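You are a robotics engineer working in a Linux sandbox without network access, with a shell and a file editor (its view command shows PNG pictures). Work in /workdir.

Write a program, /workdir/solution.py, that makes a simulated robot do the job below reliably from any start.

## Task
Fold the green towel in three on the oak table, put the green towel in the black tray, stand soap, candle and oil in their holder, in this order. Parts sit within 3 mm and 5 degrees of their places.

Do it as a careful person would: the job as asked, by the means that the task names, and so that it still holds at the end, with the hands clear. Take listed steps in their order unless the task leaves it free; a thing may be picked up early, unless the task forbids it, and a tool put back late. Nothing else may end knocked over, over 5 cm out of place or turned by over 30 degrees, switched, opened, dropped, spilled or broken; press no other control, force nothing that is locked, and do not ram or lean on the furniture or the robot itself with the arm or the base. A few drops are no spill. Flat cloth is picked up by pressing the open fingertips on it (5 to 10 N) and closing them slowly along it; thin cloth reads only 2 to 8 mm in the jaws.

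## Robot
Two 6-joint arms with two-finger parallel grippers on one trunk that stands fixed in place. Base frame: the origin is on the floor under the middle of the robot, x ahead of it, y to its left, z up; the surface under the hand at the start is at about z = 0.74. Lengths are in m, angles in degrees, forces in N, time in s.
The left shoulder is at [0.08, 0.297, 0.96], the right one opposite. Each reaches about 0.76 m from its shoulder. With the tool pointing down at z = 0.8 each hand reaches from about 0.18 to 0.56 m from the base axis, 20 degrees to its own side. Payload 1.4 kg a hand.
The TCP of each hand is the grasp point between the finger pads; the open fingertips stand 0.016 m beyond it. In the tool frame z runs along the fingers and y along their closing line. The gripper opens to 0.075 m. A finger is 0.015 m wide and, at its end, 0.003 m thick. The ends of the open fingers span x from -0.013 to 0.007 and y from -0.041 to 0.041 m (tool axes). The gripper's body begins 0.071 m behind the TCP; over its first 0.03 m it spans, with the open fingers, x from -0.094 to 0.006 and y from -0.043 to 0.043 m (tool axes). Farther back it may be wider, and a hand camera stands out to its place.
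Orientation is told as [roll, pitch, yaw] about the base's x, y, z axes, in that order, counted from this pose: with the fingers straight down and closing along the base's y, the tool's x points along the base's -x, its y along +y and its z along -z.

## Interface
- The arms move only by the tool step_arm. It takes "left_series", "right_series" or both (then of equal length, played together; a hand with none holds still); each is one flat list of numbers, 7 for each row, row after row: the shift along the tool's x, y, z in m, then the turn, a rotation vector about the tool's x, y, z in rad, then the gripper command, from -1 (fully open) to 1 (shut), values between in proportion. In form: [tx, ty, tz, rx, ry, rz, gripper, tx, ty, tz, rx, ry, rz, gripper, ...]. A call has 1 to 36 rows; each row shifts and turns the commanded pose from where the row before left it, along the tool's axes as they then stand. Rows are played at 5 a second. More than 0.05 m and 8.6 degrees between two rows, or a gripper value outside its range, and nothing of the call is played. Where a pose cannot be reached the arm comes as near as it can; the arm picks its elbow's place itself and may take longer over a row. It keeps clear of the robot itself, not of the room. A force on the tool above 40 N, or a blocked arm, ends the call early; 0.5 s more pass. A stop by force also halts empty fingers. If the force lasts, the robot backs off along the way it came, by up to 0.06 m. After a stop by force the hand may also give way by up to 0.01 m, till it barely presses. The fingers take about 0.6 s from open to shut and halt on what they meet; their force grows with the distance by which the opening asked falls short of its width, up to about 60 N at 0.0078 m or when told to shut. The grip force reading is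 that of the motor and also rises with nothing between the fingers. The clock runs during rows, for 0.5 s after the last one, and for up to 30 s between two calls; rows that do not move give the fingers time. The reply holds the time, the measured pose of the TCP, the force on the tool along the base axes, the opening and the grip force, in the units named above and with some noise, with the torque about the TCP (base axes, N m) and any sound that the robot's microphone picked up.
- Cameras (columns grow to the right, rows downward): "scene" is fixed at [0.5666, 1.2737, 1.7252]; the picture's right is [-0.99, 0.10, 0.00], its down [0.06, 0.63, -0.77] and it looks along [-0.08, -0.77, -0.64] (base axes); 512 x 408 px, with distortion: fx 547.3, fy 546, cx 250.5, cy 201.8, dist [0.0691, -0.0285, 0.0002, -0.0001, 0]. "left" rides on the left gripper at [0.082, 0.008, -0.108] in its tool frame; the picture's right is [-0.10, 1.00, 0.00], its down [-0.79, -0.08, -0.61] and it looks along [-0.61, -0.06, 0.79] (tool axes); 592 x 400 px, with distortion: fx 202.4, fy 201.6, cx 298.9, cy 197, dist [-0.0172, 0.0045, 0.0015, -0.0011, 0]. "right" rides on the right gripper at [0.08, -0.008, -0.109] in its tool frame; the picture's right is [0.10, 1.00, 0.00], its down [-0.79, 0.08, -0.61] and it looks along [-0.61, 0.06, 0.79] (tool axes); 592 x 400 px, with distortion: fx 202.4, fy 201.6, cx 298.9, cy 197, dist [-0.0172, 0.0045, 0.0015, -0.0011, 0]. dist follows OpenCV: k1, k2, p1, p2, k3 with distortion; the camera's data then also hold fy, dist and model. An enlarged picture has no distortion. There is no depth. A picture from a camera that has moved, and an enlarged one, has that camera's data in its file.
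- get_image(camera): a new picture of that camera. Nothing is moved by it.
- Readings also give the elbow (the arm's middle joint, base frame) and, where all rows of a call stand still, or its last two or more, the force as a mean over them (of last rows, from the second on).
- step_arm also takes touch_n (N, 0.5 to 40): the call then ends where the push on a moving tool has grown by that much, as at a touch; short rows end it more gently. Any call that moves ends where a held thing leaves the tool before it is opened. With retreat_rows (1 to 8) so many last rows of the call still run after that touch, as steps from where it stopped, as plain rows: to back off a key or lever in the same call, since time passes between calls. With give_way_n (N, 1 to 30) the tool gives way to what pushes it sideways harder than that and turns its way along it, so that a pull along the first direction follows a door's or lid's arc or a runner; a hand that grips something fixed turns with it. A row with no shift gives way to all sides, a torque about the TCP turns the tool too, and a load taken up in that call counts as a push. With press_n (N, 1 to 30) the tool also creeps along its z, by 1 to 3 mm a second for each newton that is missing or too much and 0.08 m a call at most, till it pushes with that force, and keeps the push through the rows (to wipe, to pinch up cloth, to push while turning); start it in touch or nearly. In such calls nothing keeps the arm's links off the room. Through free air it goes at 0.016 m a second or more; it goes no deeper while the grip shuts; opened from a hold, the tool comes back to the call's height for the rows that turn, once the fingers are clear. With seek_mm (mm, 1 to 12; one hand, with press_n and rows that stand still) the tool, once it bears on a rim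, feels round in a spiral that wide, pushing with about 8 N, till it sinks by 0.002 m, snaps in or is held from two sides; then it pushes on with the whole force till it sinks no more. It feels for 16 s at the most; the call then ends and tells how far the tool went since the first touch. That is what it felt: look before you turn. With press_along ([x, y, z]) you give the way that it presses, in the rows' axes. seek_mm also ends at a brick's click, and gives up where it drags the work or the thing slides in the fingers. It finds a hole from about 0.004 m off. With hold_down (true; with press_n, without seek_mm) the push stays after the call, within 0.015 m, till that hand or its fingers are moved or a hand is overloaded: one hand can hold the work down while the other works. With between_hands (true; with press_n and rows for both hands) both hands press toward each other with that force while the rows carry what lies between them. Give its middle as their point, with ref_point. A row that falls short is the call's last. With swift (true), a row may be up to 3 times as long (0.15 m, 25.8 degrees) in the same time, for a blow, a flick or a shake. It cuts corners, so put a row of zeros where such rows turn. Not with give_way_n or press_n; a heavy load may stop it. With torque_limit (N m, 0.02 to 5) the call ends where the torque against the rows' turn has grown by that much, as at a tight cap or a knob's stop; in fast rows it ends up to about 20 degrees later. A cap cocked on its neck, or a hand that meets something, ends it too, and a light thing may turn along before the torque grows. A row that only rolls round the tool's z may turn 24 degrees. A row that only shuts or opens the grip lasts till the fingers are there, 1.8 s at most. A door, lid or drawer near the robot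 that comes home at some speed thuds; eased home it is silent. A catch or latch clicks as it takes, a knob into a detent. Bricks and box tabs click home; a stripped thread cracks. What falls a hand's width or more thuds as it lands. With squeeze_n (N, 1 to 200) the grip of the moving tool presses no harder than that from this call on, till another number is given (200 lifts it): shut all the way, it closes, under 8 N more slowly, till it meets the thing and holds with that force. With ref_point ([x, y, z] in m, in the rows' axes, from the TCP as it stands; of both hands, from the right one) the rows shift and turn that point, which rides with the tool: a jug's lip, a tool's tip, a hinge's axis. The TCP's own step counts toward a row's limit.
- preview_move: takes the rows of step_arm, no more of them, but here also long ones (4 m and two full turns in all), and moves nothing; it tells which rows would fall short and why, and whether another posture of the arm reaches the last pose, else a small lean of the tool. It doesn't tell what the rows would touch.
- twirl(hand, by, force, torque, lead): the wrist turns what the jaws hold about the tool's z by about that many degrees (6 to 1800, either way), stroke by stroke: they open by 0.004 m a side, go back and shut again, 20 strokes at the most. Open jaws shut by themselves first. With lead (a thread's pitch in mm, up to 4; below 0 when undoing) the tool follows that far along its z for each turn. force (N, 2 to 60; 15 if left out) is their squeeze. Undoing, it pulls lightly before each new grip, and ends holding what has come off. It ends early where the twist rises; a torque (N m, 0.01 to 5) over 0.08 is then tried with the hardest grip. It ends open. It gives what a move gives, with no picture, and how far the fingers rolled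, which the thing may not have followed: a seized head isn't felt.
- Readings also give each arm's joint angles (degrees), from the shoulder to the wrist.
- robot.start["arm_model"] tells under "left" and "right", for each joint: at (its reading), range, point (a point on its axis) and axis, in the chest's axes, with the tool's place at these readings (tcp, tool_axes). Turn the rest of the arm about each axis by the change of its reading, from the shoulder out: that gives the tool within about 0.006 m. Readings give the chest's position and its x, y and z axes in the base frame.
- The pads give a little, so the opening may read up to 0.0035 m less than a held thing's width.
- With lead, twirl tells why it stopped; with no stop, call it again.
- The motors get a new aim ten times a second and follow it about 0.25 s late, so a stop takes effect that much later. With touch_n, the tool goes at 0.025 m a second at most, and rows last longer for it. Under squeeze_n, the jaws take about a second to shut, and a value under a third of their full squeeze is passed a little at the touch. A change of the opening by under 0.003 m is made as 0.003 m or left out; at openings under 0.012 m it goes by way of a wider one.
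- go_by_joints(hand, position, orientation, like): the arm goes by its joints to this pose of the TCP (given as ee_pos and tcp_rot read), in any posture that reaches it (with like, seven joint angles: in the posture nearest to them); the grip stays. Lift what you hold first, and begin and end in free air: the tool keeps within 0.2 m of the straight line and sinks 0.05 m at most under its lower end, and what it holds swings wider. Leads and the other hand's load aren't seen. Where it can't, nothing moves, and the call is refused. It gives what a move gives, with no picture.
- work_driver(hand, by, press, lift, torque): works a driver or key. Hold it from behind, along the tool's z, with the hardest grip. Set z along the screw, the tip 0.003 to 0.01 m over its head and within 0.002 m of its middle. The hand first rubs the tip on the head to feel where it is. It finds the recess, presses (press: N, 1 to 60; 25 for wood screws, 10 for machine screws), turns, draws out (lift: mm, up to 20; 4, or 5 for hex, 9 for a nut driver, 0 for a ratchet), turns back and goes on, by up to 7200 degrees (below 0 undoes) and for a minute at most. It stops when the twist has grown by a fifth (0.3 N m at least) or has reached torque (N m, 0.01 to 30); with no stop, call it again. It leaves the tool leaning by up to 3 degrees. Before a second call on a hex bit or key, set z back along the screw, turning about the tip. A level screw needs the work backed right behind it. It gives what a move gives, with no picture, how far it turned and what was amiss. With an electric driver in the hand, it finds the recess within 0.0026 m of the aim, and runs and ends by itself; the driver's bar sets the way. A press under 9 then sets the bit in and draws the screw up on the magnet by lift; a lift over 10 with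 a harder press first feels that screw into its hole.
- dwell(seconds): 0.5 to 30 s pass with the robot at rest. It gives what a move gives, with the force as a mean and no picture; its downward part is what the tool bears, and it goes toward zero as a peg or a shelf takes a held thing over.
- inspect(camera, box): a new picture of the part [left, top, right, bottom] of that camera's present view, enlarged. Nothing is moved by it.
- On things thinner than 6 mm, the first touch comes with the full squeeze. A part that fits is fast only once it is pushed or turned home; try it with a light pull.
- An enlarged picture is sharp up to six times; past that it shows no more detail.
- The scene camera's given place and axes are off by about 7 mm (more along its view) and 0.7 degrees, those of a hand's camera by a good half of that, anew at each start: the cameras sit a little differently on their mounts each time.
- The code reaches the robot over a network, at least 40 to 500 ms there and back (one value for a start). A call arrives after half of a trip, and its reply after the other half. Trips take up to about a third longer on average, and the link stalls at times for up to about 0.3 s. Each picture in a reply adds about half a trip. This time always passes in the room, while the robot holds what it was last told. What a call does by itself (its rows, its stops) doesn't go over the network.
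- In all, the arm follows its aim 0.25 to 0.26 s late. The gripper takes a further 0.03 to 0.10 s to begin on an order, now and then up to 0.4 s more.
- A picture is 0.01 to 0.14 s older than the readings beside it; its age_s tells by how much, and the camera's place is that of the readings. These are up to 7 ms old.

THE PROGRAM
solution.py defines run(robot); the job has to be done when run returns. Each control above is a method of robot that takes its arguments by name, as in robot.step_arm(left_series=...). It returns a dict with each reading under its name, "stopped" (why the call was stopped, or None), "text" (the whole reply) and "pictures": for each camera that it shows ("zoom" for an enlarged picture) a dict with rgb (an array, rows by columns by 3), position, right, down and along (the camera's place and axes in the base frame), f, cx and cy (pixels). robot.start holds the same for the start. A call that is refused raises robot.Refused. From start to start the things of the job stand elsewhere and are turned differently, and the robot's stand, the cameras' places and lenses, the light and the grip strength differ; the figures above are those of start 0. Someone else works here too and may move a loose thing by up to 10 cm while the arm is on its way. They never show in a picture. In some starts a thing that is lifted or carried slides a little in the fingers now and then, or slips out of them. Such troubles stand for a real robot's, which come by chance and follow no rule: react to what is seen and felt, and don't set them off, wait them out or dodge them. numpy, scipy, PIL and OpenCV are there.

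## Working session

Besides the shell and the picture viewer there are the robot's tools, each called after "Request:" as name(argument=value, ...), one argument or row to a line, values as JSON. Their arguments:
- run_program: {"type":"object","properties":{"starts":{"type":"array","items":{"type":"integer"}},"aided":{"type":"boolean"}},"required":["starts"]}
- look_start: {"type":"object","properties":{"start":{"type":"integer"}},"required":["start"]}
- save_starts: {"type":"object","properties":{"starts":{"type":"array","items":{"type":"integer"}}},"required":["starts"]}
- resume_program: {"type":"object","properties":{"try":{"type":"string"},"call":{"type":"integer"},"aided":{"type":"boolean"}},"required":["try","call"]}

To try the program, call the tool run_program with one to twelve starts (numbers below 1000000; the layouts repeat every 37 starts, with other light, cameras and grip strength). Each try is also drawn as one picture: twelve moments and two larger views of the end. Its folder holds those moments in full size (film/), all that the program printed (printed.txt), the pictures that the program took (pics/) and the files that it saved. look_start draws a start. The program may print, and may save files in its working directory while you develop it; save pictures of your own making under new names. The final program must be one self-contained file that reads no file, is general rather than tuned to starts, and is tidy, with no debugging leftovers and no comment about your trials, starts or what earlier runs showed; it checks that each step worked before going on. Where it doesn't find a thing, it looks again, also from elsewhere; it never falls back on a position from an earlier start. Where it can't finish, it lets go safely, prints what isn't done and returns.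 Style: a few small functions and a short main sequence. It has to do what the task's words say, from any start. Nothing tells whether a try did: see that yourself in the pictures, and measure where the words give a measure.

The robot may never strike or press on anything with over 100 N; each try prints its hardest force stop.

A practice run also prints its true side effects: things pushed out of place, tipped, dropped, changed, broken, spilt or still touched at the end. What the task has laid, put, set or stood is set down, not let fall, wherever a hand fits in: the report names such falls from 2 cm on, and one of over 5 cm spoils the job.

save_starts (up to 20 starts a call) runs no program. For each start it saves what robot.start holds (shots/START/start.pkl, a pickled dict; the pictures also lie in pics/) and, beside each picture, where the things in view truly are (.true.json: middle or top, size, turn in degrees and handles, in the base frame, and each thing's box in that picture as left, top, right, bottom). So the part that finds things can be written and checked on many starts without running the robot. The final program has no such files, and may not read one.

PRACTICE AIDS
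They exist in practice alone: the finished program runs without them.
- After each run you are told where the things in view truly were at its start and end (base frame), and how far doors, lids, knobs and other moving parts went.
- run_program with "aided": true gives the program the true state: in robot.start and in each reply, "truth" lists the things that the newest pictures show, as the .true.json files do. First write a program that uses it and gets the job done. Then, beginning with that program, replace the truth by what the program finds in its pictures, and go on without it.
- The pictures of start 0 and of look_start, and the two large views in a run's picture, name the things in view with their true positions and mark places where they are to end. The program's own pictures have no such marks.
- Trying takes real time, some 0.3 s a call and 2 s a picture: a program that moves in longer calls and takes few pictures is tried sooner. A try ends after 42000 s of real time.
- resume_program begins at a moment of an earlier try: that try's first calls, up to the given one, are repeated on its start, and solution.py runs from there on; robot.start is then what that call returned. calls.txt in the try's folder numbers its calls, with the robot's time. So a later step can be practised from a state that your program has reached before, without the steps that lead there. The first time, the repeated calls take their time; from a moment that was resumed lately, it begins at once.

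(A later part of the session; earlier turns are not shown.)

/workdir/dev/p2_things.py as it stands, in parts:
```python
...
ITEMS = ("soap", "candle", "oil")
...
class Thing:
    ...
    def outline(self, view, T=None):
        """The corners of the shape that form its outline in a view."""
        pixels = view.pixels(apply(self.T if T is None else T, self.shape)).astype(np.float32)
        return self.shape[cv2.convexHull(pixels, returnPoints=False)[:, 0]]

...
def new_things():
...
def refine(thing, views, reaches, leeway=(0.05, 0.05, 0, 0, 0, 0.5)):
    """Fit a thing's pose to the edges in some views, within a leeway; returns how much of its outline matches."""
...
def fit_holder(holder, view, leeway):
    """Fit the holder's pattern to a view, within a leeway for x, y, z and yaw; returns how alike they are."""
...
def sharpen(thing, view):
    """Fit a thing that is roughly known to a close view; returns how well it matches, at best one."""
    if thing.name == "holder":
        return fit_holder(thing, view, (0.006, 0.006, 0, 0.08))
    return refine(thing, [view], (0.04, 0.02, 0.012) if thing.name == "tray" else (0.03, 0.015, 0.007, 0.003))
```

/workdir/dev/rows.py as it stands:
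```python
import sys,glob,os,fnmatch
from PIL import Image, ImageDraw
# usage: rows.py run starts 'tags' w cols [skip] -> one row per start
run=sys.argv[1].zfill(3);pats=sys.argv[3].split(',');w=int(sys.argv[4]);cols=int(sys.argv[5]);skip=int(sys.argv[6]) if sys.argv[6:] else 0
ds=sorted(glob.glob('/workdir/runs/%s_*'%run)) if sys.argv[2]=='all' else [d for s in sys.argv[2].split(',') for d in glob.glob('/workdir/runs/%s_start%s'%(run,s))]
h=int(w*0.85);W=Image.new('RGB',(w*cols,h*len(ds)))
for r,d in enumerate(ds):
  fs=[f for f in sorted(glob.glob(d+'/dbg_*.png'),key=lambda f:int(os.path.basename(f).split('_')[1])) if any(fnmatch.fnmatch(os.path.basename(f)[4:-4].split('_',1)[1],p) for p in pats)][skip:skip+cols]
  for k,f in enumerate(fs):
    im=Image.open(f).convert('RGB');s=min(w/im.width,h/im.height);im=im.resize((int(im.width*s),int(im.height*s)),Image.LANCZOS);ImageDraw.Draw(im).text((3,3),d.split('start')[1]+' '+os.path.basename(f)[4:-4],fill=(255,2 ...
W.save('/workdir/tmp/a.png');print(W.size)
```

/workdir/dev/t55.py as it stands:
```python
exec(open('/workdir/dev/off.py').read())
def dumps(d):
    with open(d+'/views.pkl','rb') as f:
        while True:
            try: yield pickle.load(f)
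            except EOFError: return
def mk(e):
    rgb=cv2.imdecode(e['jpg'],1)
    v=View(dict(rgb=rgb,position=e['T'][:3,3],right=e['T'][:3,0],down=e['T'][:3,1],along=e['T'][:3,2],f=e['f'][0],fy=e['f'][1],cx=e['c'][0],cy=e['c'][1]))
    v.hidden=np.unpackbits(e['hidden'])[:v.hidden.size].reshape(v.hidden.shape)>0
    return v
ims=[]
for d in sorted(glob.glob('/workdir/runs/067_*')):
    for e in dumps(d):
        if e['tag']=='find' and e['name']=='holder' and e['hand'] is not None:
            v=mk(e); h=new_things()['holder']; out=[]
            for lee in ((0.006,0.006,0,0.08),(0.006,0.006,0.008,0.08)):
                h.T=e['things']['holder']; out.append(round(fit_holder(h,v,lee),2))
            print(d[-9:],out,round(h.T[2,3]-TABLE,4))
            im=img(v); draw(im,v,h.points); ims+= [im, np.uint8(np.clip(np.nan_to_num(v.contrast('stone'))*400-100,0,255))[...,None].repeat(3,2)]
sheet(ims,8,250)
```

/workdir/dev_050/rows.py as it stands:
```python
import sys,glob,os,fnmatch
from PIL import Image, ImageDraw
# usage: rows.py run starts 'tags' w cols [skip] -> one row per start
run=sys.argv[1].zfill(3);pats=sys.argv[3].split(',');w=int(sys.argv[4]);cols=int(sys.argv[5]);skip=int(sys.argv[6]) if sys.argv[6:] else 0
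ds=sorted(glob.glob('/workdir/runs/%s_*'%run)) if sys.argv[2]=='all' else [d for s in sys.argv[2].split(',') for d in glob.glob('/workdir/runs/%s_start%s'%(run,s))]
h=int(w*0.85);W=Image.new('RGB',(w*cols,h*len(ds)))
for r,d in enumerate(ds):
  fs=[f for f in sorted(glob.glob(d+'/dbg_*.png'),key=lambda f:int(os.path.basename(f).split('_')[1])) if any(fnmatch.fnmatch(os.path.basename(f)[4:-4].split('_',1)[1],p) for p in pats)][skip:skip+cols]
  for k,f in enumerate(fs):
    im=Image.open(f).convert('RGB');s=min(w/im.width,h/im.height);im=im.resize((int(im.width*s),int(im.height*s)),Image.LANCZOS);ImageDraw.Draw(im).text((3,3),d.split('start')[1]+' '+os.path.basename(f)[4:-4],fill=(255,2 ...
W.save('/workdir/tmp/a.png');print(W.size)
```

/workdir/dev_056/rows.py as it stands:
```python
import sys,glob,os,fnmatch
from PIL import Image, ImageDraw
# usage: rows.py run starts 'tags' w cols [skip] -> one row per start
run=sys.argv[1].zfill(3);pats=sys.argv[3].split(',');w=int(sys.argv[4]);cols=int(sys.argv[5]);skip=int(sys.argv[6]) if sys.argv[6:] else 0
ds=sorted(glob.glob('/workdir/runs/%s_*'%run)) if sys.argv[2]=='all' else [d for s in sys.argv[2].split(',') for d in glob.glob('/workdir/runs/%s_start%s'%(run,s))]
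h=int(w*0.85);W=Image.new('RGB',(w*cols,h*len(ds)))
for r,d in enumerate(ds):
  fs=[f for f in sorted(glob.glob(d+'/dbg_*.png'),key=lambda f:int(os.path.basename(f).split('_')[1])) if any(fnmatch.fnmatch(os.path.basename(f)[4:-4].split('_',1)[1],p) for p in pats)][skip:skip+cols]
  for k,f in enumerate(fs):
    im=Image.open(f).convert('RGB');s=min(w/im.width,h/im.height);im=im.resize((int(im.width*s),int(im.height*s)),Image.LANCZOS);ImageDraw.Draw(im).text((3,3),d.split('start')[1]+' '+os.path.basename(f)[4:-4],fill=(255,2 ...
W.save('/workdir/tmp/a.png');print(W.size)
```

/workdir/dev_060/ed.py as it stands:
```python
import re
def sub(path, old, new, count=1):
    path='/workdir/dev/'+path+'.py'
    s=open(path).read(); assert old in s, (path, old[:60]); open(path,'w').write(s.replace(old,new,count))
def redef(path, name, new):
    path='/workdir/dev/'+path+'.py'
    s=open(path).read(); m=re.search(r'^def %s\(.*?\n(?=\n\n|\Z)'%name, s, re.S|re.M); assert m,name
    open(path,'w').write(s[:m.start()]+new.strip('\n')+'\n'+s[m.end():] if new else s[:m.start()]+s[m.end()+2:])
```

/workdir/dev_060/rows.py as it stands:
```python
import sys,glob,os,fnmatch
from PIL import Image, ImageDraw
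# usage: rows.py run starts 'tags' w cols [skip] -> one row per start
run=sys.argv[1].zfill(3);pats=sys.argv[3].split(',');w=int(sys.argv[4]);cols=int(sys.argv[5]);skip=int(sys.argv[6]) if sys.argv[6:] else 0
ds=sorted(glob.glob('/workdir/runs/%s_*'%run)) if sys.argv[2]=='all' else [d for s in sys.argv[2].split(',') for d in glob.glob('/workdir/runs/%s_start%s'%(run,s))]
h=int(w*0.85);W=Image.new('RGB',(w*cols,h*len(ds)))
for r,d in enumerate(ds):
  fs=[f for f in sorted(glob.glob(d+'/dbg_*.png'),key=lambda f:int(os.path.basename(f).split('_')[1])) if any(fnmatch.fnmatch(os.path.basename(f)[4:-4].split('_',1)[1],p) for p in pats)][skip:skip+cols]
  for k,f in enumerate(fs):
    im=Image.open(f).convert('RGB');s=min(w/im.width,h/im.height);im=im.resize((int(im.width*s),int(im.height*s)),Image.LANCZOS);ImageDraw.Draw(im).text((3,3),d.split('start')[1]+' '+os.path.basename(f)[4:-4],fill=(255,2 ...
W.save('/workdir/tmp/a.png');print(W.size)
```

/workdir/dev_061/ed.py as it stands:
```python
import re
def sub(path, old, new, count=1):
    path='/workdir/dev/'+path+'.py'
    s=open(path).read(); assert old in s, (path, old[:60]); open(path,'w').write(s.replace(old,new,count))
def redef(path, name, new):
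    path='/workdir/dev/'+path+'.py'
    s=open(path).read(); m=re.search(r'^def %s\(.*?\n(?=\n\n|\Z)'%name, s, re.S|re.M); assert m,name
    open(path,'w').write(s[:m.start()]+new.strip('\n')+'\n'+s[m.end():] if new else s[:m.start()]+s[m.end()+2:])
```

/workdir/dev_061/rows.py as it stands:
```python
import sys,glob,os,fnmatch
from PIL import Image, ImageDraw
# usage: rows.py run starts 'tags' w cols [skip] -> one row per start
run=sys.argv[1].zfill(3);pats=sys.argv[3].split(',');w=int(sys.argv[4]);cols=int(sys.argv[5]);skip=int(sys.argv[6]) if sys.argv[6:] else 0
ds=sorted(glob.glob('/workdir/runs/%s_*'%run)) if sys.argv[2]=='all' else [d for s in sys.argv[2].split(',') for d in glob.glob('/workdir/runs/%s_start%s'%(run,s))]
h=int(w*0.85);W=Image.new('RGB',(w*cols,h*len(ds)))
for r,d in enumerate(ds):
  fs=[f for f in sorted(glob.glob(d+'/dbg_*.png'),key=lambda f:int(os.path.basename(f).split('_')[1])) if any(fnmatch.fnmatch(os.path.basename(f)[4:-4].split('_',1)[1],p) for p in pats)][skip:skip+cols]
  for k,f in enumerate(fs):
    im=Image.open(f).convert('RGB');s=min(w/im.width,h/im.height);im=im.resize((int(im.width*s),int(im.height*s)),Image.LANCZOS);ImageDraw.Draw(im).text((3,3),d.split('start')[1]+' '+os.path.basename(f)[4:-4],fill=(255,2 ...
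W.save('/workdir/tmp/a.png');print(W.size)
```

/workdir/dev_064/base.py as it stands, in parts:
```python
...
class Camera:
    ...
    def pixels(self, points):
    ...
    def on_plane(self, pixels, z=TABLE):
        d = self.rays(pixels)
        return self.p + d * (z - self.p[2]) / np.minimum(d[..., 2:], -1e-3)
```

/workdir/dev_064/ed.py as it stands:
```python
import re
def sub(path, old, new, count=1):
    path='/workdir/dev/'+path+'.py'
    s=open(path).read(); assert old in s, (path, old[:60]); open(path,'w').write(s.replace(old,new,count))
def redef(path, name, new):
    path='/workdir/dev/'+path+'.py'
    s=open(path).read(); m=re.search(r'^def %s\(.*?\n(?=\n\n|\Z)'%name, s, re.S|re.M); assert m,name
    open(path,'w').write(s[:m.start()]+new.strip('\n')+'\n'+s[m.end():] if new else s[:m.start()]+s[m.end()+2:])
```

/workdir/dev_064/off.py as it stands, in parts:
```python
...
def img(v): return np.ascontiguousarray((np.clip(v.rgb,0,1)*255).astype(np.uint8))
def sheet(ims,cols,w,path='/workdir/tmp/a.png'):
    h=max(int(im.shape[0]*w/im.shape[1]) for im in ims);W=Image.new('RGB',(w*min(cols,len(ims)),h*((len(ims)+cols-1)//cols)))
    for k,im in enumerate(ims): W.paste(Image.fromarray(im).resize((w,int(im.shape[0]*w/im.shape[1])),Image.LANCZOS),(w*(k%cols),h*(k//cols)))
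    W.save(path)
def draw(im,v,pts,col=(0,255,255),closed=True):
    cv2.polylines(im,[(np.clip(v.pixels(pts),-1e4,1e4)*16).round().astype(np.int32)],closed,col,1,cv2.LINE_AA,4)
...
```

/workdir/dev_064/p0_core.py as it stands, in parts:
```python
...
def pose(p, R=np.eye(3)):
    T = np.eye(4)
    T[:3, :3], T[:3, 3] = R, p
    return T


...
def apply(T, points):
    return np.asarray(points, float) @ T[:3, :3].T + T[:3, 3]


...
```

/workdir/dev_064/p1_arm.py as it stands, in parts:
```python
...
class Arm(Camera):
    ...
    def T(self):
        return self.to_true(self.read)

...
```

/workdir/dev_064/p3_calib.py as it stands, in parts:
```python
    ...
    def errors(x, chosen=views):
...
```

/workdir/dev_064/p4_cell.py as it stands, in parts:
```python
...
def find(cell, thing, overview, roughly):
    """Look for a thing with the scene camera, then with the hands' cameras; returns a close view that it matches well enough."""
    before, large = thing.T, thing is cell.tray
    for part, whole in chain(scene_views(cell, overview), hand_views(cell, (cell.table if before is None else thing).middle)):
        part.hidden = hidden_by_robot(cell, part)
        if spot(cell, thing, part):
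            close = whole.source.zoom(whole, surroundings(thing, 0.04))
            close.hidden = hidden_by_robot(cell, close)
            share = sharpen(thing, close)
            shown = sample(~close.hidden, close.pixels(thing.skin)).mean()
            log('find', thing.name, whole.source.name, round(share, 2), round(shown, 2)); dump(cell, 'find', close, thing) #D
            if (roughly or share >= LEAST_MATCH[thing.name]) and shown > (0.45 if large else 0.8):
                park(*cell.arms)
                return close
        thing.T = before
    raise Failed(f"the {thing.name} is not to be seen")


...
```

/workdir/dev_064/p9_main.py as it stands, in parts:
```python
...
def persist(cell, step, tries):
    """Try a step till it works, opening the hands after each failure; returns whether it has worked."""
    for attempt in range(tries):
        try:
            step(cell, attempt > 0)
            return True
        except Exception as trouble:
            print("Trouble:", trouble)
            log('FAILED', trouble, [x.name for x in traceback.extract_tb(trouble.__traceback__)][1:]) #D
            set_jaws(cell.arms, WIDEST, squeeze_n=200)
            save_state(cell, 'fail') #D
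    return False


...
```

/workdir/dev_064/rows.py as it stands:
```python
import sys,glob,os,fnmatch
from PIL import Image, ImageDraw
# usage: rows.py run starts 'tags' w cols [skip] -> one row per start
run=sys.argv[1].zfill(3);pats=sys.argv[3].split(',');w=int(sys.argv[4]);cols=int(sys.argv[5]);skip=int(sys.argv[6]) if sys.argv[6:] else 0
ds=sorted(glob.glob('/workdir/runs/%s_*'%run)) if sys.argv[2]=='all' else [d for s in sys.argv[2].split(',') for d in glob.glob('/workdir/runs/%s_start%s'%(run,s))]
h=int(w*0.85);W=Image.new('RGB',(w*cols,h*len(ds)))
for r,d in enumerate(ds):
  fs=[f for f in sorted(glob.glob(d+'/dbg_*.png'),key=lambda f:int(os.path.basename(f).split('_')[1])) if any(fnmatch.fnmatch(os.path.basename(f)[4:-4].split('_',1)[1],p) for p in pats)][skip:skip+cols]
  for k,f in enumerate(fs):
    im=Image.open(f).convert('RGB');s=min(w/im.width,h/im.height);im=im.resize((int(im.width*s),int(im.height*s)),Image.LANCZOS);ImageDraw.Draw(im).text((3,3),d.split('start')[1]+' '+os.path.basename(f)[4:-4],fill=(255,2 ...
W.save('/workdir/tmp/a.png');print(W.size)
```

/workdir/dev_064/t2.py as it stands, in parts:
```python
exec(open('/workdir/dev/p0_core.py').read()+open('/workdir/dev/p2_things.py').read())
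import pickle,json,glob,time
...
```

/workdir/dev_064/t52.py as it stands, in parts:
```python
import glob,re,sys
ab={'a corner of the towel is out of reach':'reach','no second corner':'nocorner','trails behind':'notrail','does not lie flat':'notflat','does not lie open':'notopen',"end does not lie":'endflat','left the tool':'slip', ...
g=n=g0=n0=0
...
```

View /workdir/tmp/a.png

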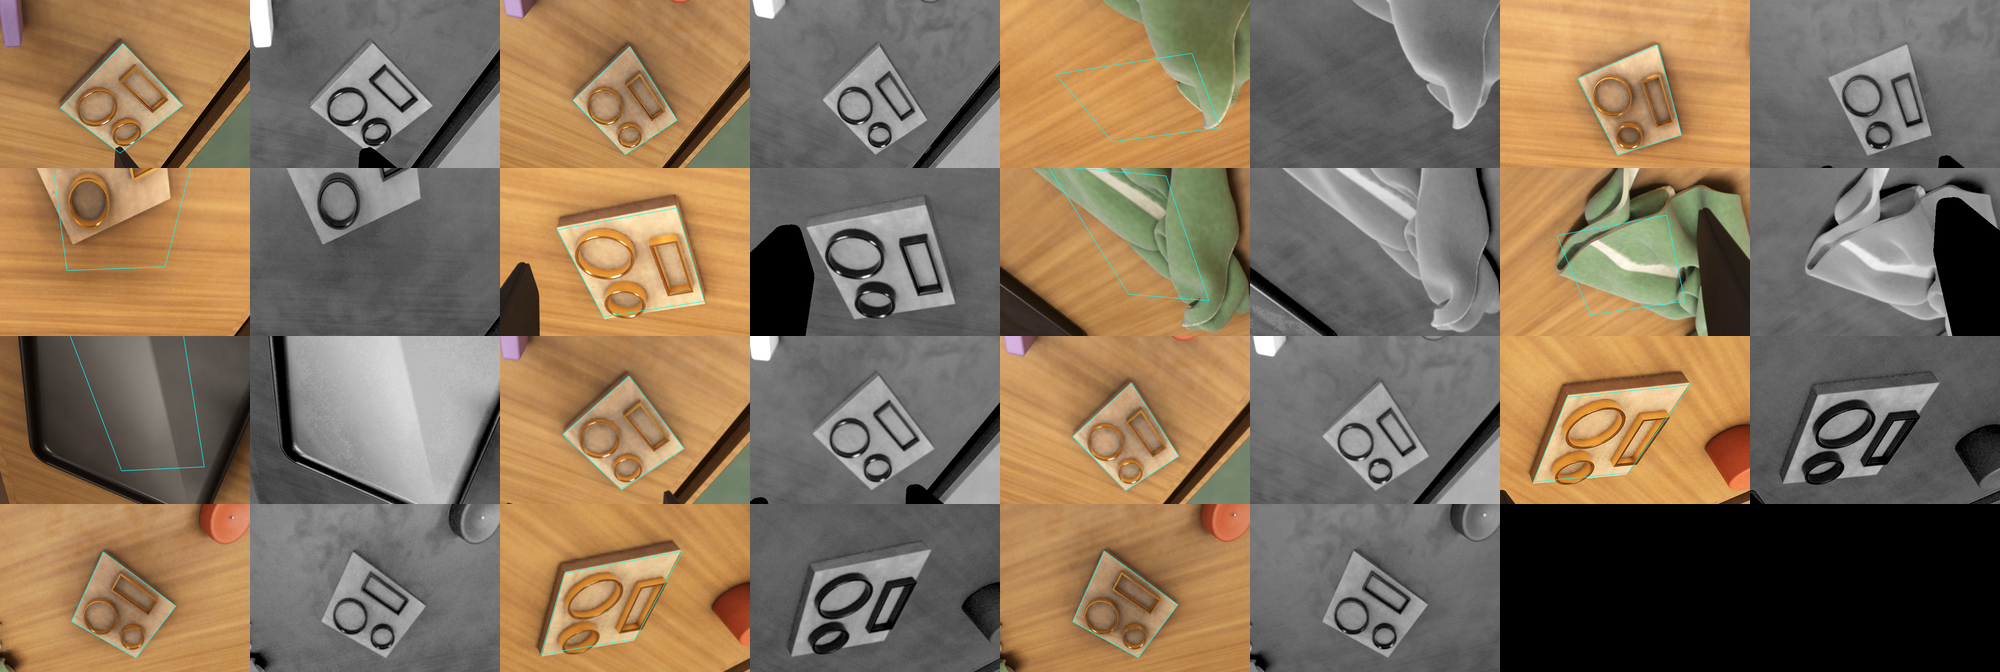

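```bash
cd /workdir; cat > dev/t56.py <<'EOF'
exec(open('/workdir/dev/t55.py').read().split("ims=[]")[0])
ims=[]
for d in sorted(glob.glob('/workdir/runs/067_*')):
    for e in dumps(d):
        if e['tag']=='find' and e['name'] in ITEMS and e['hand'] is not None:
            v=mk(e); h=new_things()[e['name']]; h.T=e['things'][e['name']]; s=sharpen(h,v); s2=refine(h,[v],(0.007,0.003),(0.05,0.05,0.02,0.05,0.05,0.5))
            im=img(v); draw(im,v,apply(h.T,h.outline(v))); cv2.putText(im,'%s %.2f %.2f'%(d[-4:],s,s2),(5,40),0,1.4,(255,255,255),3); ims+= [im]
sheet(ims,8,240)
EOF
python dev/t56.py; sed -n 1,120p dev/p8_items.py
```

```text
# ---------------------------------------------------------------- handling the items

GRIP_HEIGHT = {"soap": 0.042, "candle": 0.04, "oil": 0.044}
RING_WIDTH = {"candle": 0.053, "oil": 0.04}
LIFT, SQUEEZE = 0.07, 30
Hold = namedtuple("Hold", "cost T width")
Transfer = namedtuple("Transfer", "cost arm pick place")


def strain(arm, T, opening, obstacles):
    """How awkward a pose is for picking or placing; infinite if it is out of reach or too near to something."""
    if abs(T[2, 1]) > 0.5 or T[2, 2] > -0.4 or not (arm.reaches(T, 7) and arm.reaches(shifted(T, LIFT * UP), 5)):
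        return np.inf
    gap = min(clearance(T, opening, obstacles), lowest_point(T) - TABLE + 0.003)
    if gap < 0.004:
        return np.inf
    q, slack = joints_for(arm.shoulder, T)
    return 3 * (1 + T[2, 2] + abs(T[2, 1])) + max(0, 1 - gap / 0.015) + max(0, 1 - slack / 25) + 0.05 * abs(q[5])


def blocks_view(T, point, obstacles):
    """Whether something stands between a hand's camera and a point."""
    sight = np.linspace(point, apply(T, CAMERA_PLACE), 12)[3:]
    return distance.cdist(sight, obstacles).min() < 0.012


def best_holds(cell, arm, item, T, spare):
    """For each kind of grip, the least awkward hold on an item in some pose, with the jaws so much wider than it."""
    holds, obstacles = {}, cell.obstacles(item)
    obstacles = obstacles[np.argsort(np.linalg.norm(obstacles - T[:3, 3], axis=1))[:700]]
    for yaw, tilt in product(range(0, 360, 90 if item.name == "soap" else 15), range(-90, 140, 5)):
        back = (0.011 if item.name == "soap" else 0.008) * (abs(tilt) > 40)
        grip = pose(GRIP_HEIGHT[item.name] * UP, tool(rad(yaw), rad(tilt))) @ pose(-back * UP)
        width = item.size[1 if yaw % 180 == 0 else 0]
        cost = strain(arm, T @ grip, min(width + spare, WIDEST), obstacles) + 0.7 * (width > 0.05) - min(tilt, 0) / 30
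        if cost < holds.get((tilt, width), [np.inf])[0]:
            cost += 0.4 * blocks_view(T @ grip, T[:3, 3], obstacles)
            holds[tilt, width] = min(holds.get((tilt, width), (np.inf,)), Hold(cost, T @ grip, width), key=lambda hold: hold[0])
    return holds


def best_transfer(cell, item, start, goal):
    """The best way to take an item from one pose to another with one grip; None if there is none."""
    choices = []
    for arm in cell.arms:
        if max(norm(T[:3, 3] - arm.shoulder) for T in (start, goal)) < 0.8:
            picks, places = best_holds(cell, arm, item, start, 0.025), best_holds(cell, arm, item, goal, 0.012)
            choices += [Transfer(picks[kind].cost + 1.5 * places[kind].cost, arm, picks[kind], places[kind])
                        for kind in picks if kind in places]
    return min(choices, key=lambda transfer: transfer.cost, default=None)


def seat_of(cell, item):
    return cell.holder.T @ pose([*SEATS[item.name], PLATE])


def free_places(cell, item, keep_lane_free):
    """Places on the table with room for an item, the handiest first."""
    places = plan_grid(pose([0.4, 0.2, TABLE]), 0.6, 0.03).reshape(-1, 3)
    room = np.minimum(distance.cdist(places[:, :2], np.vstack([cell.obstacles(item), cell.heap])[:, :2]).min(1),
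                      -outside(cell.table.T, TABLE_SIZE, places))
    depth = keep_lane_free * np.maximum(intrusion(cell, cell.lane, places) + 0.003, 0)
    good = (room > (item.size[0] / 2 + 0.02 if stands(item) else 0.07)) & (outside(cell.tray.T, TRAY_SIZE, places) > 0) & (depth < 0.05)
    reach = np.min([np.linalg.norm((places - arm.shoulder)[:, :2], axis=1) for arm in cell.arms], axis=0)
    cost = np.linalg.norm(places - item.middle, axis=1) + 2 * np.abs(reach - 0.4) - 5 * np.minimum(room, 0.085) + 40 * depth
    return [places[i] for i in np.argsort(cost) if good[i] and 0.2 < reach[i] < 0.6][:25]


def way_aside(cell, item, keep_lane_free):
    """A transfer that stands an item on a free place, if possible one from which it can go on to its seat."""
    transfers = []
    for place, yaw in product(free_places(cell, item, keep_lane_free), rad(range(0, 180 if item.name == "soap" else 1, 45))):
        T = upright(place, cell.left.bearing(place) + yaw)
        transfer = best_transfer(cell, item, item.T, T)
        if transfer and best_transfer(cell, item, T, seat_of(cell, item)):
            return transfer
        transfers += [transfer] if transfer else []
        if keep_lane_free and len(transfers) > 11:
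            break
    return transfers[0] if transfers else None


def way_round(cell, item):
    """A transfer that lays a fallen item down so that it can be stood up from there."""
    for place, arm, side in product(free_places(cell, item, False), cell.arms, (-1, 1)):
        yaw = arm.bearing(place) + side * np.pi / 2
        if best_transfer(cell, item, lying(item, place, yaw), upright(place, yaw + np.pi / 2)):
            transfer = best_transfer(cell, item, item.T, lying(item, place, yaw))
            if transfer:
                return transfer
    return None


def grasp(arm, T, width):
    """Go down to a hold and close the jaws on something of a known width."""
    move({arm: [shifted(T, rise * UP) for rise in (0.035, 0.005)]}, step=0.02)
    settle(arm, T, 0.0015)
    if norm((arm.T - T)[:3, 3]) > 0.007:
        raise Failed("the hand does not get down to its hold")
    play({arm: [(arm.read, 0)] * 3}, squeeze_n=SQUEEZE)
    if abs(arm.width - width) > 0.006:
        raise Failed("the fingers close on something else or on nothing")


def pick(cell, item, transfer):
    """Look at an item from just above its hold, and take it; returns its pose in the hand."""
    arm, hold, before = transfer.arm, transfer.pick, item.T
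    grip, arm.opening = inverse(before) @ hold.T, WIDEST
    park(arm.other)
    travel({arm: shifted(hold.T, LIFT * UP)}, rest=2)
    view = close_view(cell, arm, item)
    share = sharpen(item, view)
    show_fit(view, [item], 'pick'); log('pick', round(share, 2), (1000 * (item.T - before)[:2, 3]).round(1)); dump(cell, 'pick', view, item) #D
    if share < LEAST_MATCH[item.name] - 0.05 or norm((item.T - before)[:3, 3]) > 0.015:
        raise Failed(f"the {item.name} is not where it was")
    if item.name != "soap" and item.T[2, 2] > 0.5:
        item.T = pose(item.T[:3, 3], before[:3, :3])
    arm.opening = min(hold.width + 0.025, WIDEST)
```

View /workdir/tmp/a.png

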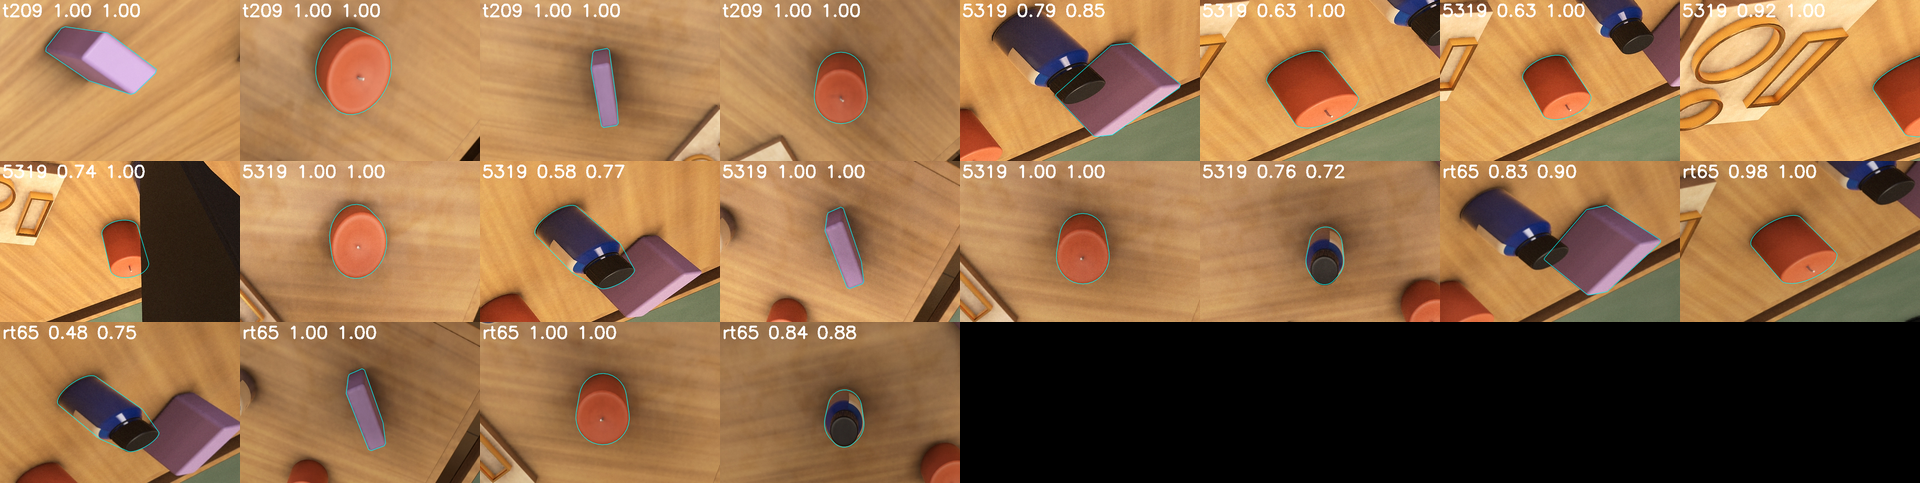

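```bash
cd /workdir/dev; python - <<'EOF'
from ed import *
redef('p2_things','sharpen','''
def sharpen(thing, view, doubt=0.0):
    """Fit a roughly known thing to a close view whose height may be in some doubt; returns how well it matches, at best one."""
    if thing.name == "holder":
        share = fit_holder(thing, view, (0.006, 0.006, doubt, 0.08))
    else:
        reaches = (0.04, 0.02, 0.012) if thing.name == "tray" else (0.03, 0.015, 0.007, 0.003)
        share = refine(thing, [view], reaches, (0.05, 0.05, doubt, 0, 0, 0.5))
    if doubt:
        thing.T = pose(view.on_plane(view.pixels(thing.T[:3, 3])), thing.T[:3, :3])
    return share
''')
sub('p4_cell','''            share = sharpen(thing, close)
            shown''','''            share = sharpen(thing, close, 0.0 if close.source is cell.scene or close.source.errors.any() else 0.012)
            shown''')
EOF
cd ..; for d in runs/061_* runs/064_*; do echo -n "$(basename $d): "; grep -i "Trouble" $d/printed.txt | sed 's/Trouble: //; s/the towel//' | cut -c1-38 | tr '\n' '|'; echo; done; python dev/t52.py 60
```

```text
061_start2000: 
061_start2001: 
061_start2002: 
061_start2003: the soap has slid in the fingers|a move was stopped: stopped in row 4 (|the soap has slid in the fingers|the candle is not where it was|
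061_start2004: 
061_start2005: 
061_start2006: the oil has slid in the fingers|a move was stopped: stopped in row 14 |
061_start2007: 
061_start2008: the candle is not where it was|
061_start2009:  does not lie open|
061_start2010: a move was stopped: stopped in row 4 (|the soap has slid in the fingers|the candle has slid in the fingers|the candle has slid in the fingers|the candle has slid in the fingers|
061_start2011: the candle is not where it was|the oil has slid in the fingers|
064_start2012: the fingers close on something else or|
064_start2013: the fingers close on something else or|
064_start2014: 's end does not lie down flat|'s free end does not lie open|no second corner of  lies open|no second corner of  lies open|no second corner of  lies open|no second corner of  lies open|no second corner of  lies open|no second corner of  lies open|no second corner of  lies open|no second corner of  lies open|no second corner of  lies open|no second corner of  lies open|
064_start2015: 
064_start2016: 
064_start2017: the fingers close on something else or|a move was stopped: stopped in row 5 (|
064_start2018: 
064_start2019: a move was stopped: stopped in row 4 (|the candle has slid in the fingers|
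064_start2020: 
064_start2021: no corner of  is within reach|'s edge is out of reach|a corner of  is out of reach|'s free end does not lie open|no second corner of  lies open|no second corner of  lies open|no second corner of  lies open|'s free end does not lie open|no second corner of  lies open|'s edge is out of reach|no second corner of  lies open|'s free end does not lie open|
064_start2022: the cameras' views do not agree|the cameras' views do not agree|the cameras' views do not agree|
064_start2023: no second corner of  lies open|a move was stopped: stopped in row 5 (|
60 
    r:c2@43 l:x l:x l:x NOPINCH@take_short_edge/draw_out
    r:c1@37 l:c3@67 S491 again L55/47 r:c1@26 S472 again L55/47 r:c1@42 r:c1@35 S511 again NOCORNER
    r:c1@39 l:c2@33 S419 again L55/51 r:c1@19 S406 again L55/51 r:c0@36 S468 again NOCORNER
    r:c1@81 l:c2@79 S322 turned r:c3@36 S204 S224 NOTOPEN
    r:c3@51 NO CORNER OF THE TOWEL IS WITHIN REACH ['STEP', 'FOLD@take_short_edge/draw_out
62 
    r:c2@35 l:c0@39 S531 r:c1@30 S213 S257 GOOD
    r:c2@37 REACH@take_short_edge/draw_out
    r:c0@35 l:c2@36 S521 r:c3@21 S211 S240 NOTOPEN
    r:c3@40 l:c1@69 S471 again L55/46 r:c3@31 S524 again L55/46 r:x r:c3@33 S512 again NOCORNER
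    r:c3@40 l:c1@59 S521 r:c0@31 S259 S276 swap29/29 S226 S242 GOOD
63 
    r:c2@40 l:c1@31 S422 r:c0@39 S233 S255 GOOD
    r:c0@100 l:c3@24 S340 r:c2@33 S216 S254 swap30/30 S228 S247 GOOD
    r:c1@59 l:c3@26 S435 turned r:c0@67 S360 S354 NOTOPEN
    r:c1@49 l:c0@16 S536 r:x r:x r:x again L55/56 r:c2@15 S529 again L55/56 r:c2@45 S527 r:c1@32 S201 S272 NOTOPEN
    r:c1@18 l:c3@30 S476 r:c2@37 S225 S262 swap14/30 S228 S244 swap18/29 S230 S252 swap29/30 S230 S246 GOOD
64 
    r:c2@27 l:c1@31 S436 r:c0@33 S240 S262 GOOD
    r:c0@128 NO CORNER OF THE TOWEL IS WITHIN REACH ['STEP', 'FOLD@take_short_edge/draw_out
    r:c1@25 l:c2@14 S431 again L55/53 r:c0@33 S412 again L55/53 r:c1@34 S428 again NOCORNER
    r:x r:c0@34 l:c2@37 S527 r:c3@31 S227 S272 swap29/29 S231 S248 GOOD
    r:x r:c3@17 l:c1@47 S489 r:c0@29 S245 S282 swap29/30 S230 S246 GOOD
65 EXC
66 
    r:c2@18 l:c1@37 S439 r:c0@41 S201 S217 NOTFLAT
    r:c0@34 l:c2@88 S489 turned r:c3@25 S234 S268 NOTOPEN
    r:c3@43 l:c1@27 S495 r:c0@28 S218 S266 swap29/29 S226 S242 GOOD
    r:c1@79 l:c3@19 S495 r:c2@40 S210 S234 NOTOPEN
    r:c2@28 l:c1@48 S359 again L55/47 r:c3@46 S414 turned r:c0@63 S227 S217 swap15/27 S201 S261 swap17/21 S199 S208 swap32/32 S244 S268 GOOD
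67 
    r:c2@30 l:c1@31 S435 r:c0@34 S239 S266 GOOD
    r:c3@41 NO CORNER OF THE TOWEL IS WITHIN REACH ['STEP', 'FOLD@take_short_edge/draw_out
    r:c0@37 l:c2@14 S533 r:c3@31 S228 S253 swap29/29 S231 S251 GOOD
    r:c0@16 l:c2@59 S289 r:c2@18 S223 S268 NOTOPEN
    r:c2@15 l:c1@107 S254 r:c3@40 S244 S281 NOTOPEN
68 
    r:c2@36 l:c1@33 S421 r:c0@33 S235 S257 GOOD
    r:c3@39 A HAND DID NOT GET WHERE IT WAS SENT ['STEP', 'PUT_DO@park/travel
    r:c3@33 l:c1@85 again L55/40 r:x r:c3@43 S431 r:c0@30 S239 S269 NOTOPEN
    r:c0@67 l:c2@29 S486 r:c3@12 S214 S252 swap26/26 S205 S211 swap21/28 S222 S237 swap27/27 S214 S231 NOTFOLDED
    r:c0@19 r:c0@14 l:c2@40 S313 r:c3@31 S209 S252 swap29/29 S225 S241 GOOD
69 
    r:c2@49 l:c1@27 S415 r:c0@34 S241 S258 GOOD
    r:c3@49 l:c1@49 S287 r:c1@29 S246 S270 NOTOPEN
    r:c1@15 l:c2@17 S453 r:c3@1 S212 S248 swap29/29 S220 S235 GOOD
    r:c0@26 l:x l:x l:x NOPINCH@take_short_edge/draw_out
    r:c1@9 l:c3@34 S484 r:c2@26 S243 S276 swap15/18 S215 S235 swap29/28 S233 S250 GOOD
70 
    r:c2@13 l:c1@30 S429 r:c0@37 S243 S265 GOOD
    r:c0@22 l:c1@29 S321 r:c0@32 S215 S272 NOTOPEN
    r:c0@24 l:c1@146 S319 r:c3@45 S244 S279 NOTOPEN
    r:c3@61 l:c1@47 S446 r:c0@82 S262 S274 NOTOPEN
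    r:c3@94 l:c2@19 S532 again L55/53 r:c0@34 S525 r:c3@34 S224 S251 swap29/29 S219 S237 GOOD
71 
    r:c2@78 l:c0@23 S427 again L55/48 r:c2@21 S509 again L55/47 r:c2@30 S529 again NOCORNER
    r:c2@18 l:c0@30 S530 r:c1@30 S214 S253 NOTOPEN
    r:c1@26 l:c3@72 S375 again L55/45 r:c1@16 S461 again L55/46 r:c1@37 r:c1@36 r:c1@42 S441 again NOCORNER
    r:c1@23 l:c3@55 S458 again L55/44 r:c0@84 S413 again L55/44 r:c1@77 S399 again NOCORNER
    r:c1@103 l:x l:c3@36 S439 r:c3@36 S187 S195 NOTOPEN
72 
    r:c2@29 l:c1@28 S439 r:c0@34 S232 S258 GOOD
    r:c0@66 l:c3@11 S297 r:c2@34 S200 S244 swap15/28 S224 S248 swap29/29 S234 S251 NOTFOLDED
    r:c2@52 l:c0@37 S319 r:c0@58 S220 S276 NOTOPEN
    r:c2@37 l:c0@29 S534 r:c1@26 S235 S265 swap29/29 S230 S250 NOTFLAT
    r:x r:c1@87 l:c3@32 S463 r:c2@25 S228 S267 swap29/29 S230 S251 GOOD
8 11 13 44
```

```bash
cd /workdir; ls -d runs/06[2-6]*; python dev/rows.py 60 60,62,64,71 flaps 220 9
```

```text
runs/062_start2006
runs/063_start156
runs/063_start193
runs/063_start2006
runs/063_start415
runs/063_start8
runs/063_start82
runs/064_start2012
runs/064_start2013
runs/064_start2014
runs/064_start2015
runs/064_start2016
runs/064_start2017
runs/064_start2018
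runs/064_start2019
runs/064_start2020
runs/064_start2021
runs/064_start2022
runs/064_start2023
runs/066_start2022
(1980, 748)
```

View /workdir/tmp/a.png

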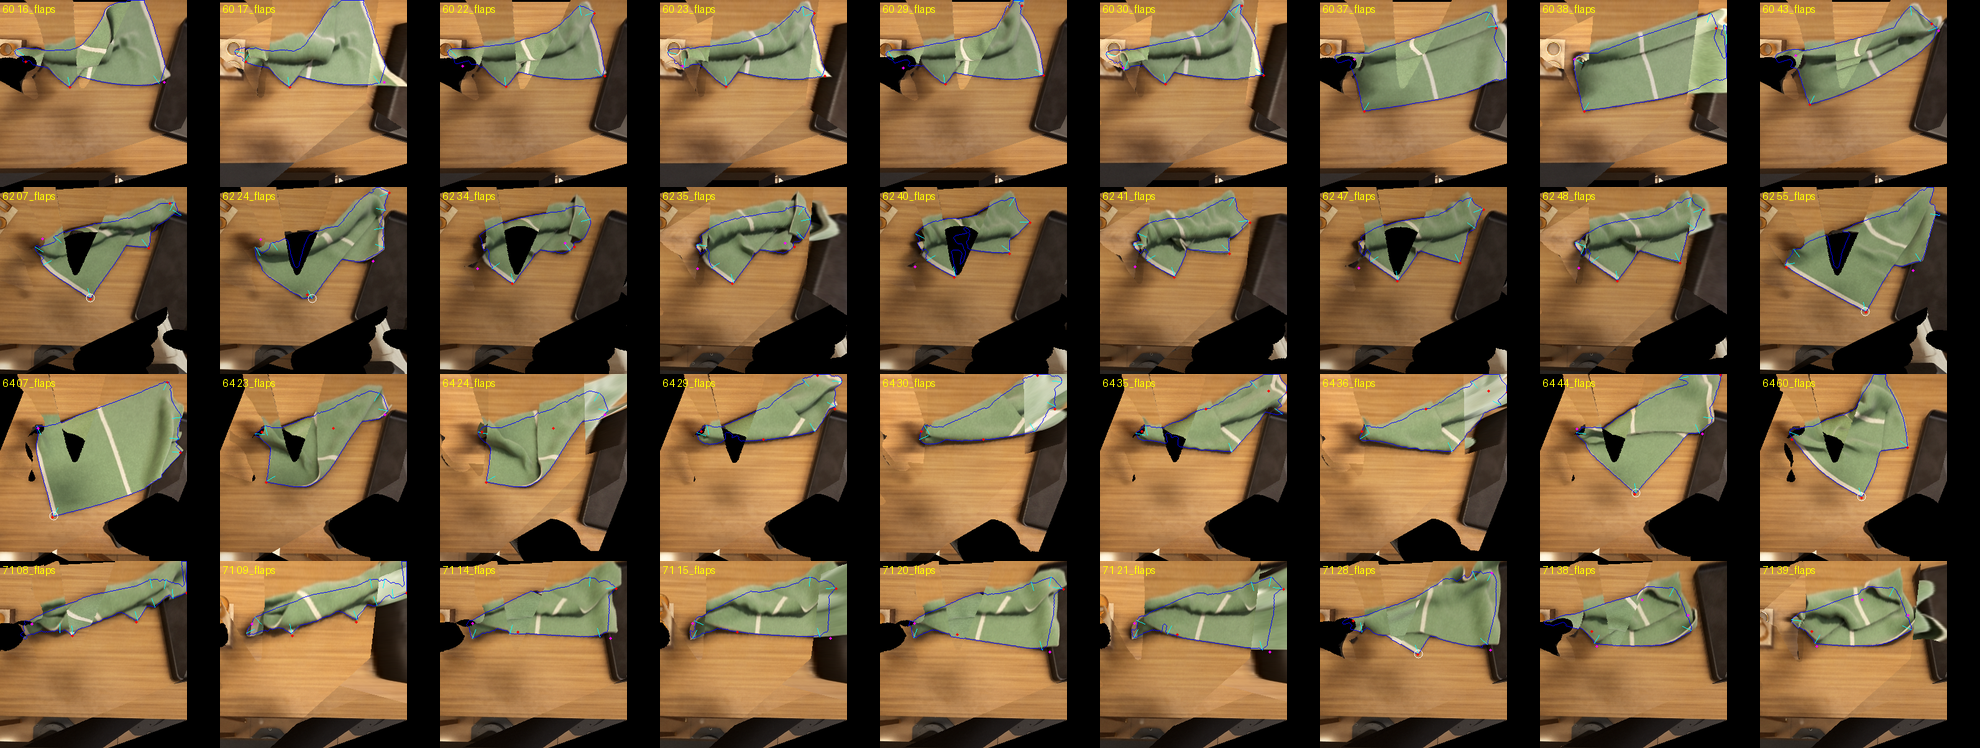

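```bash
cd /workdir; python dev/rows.py 60 62,63,66,67,69,70,72 hang,near 180 11 1
```

```text
(1980, 1071)
```

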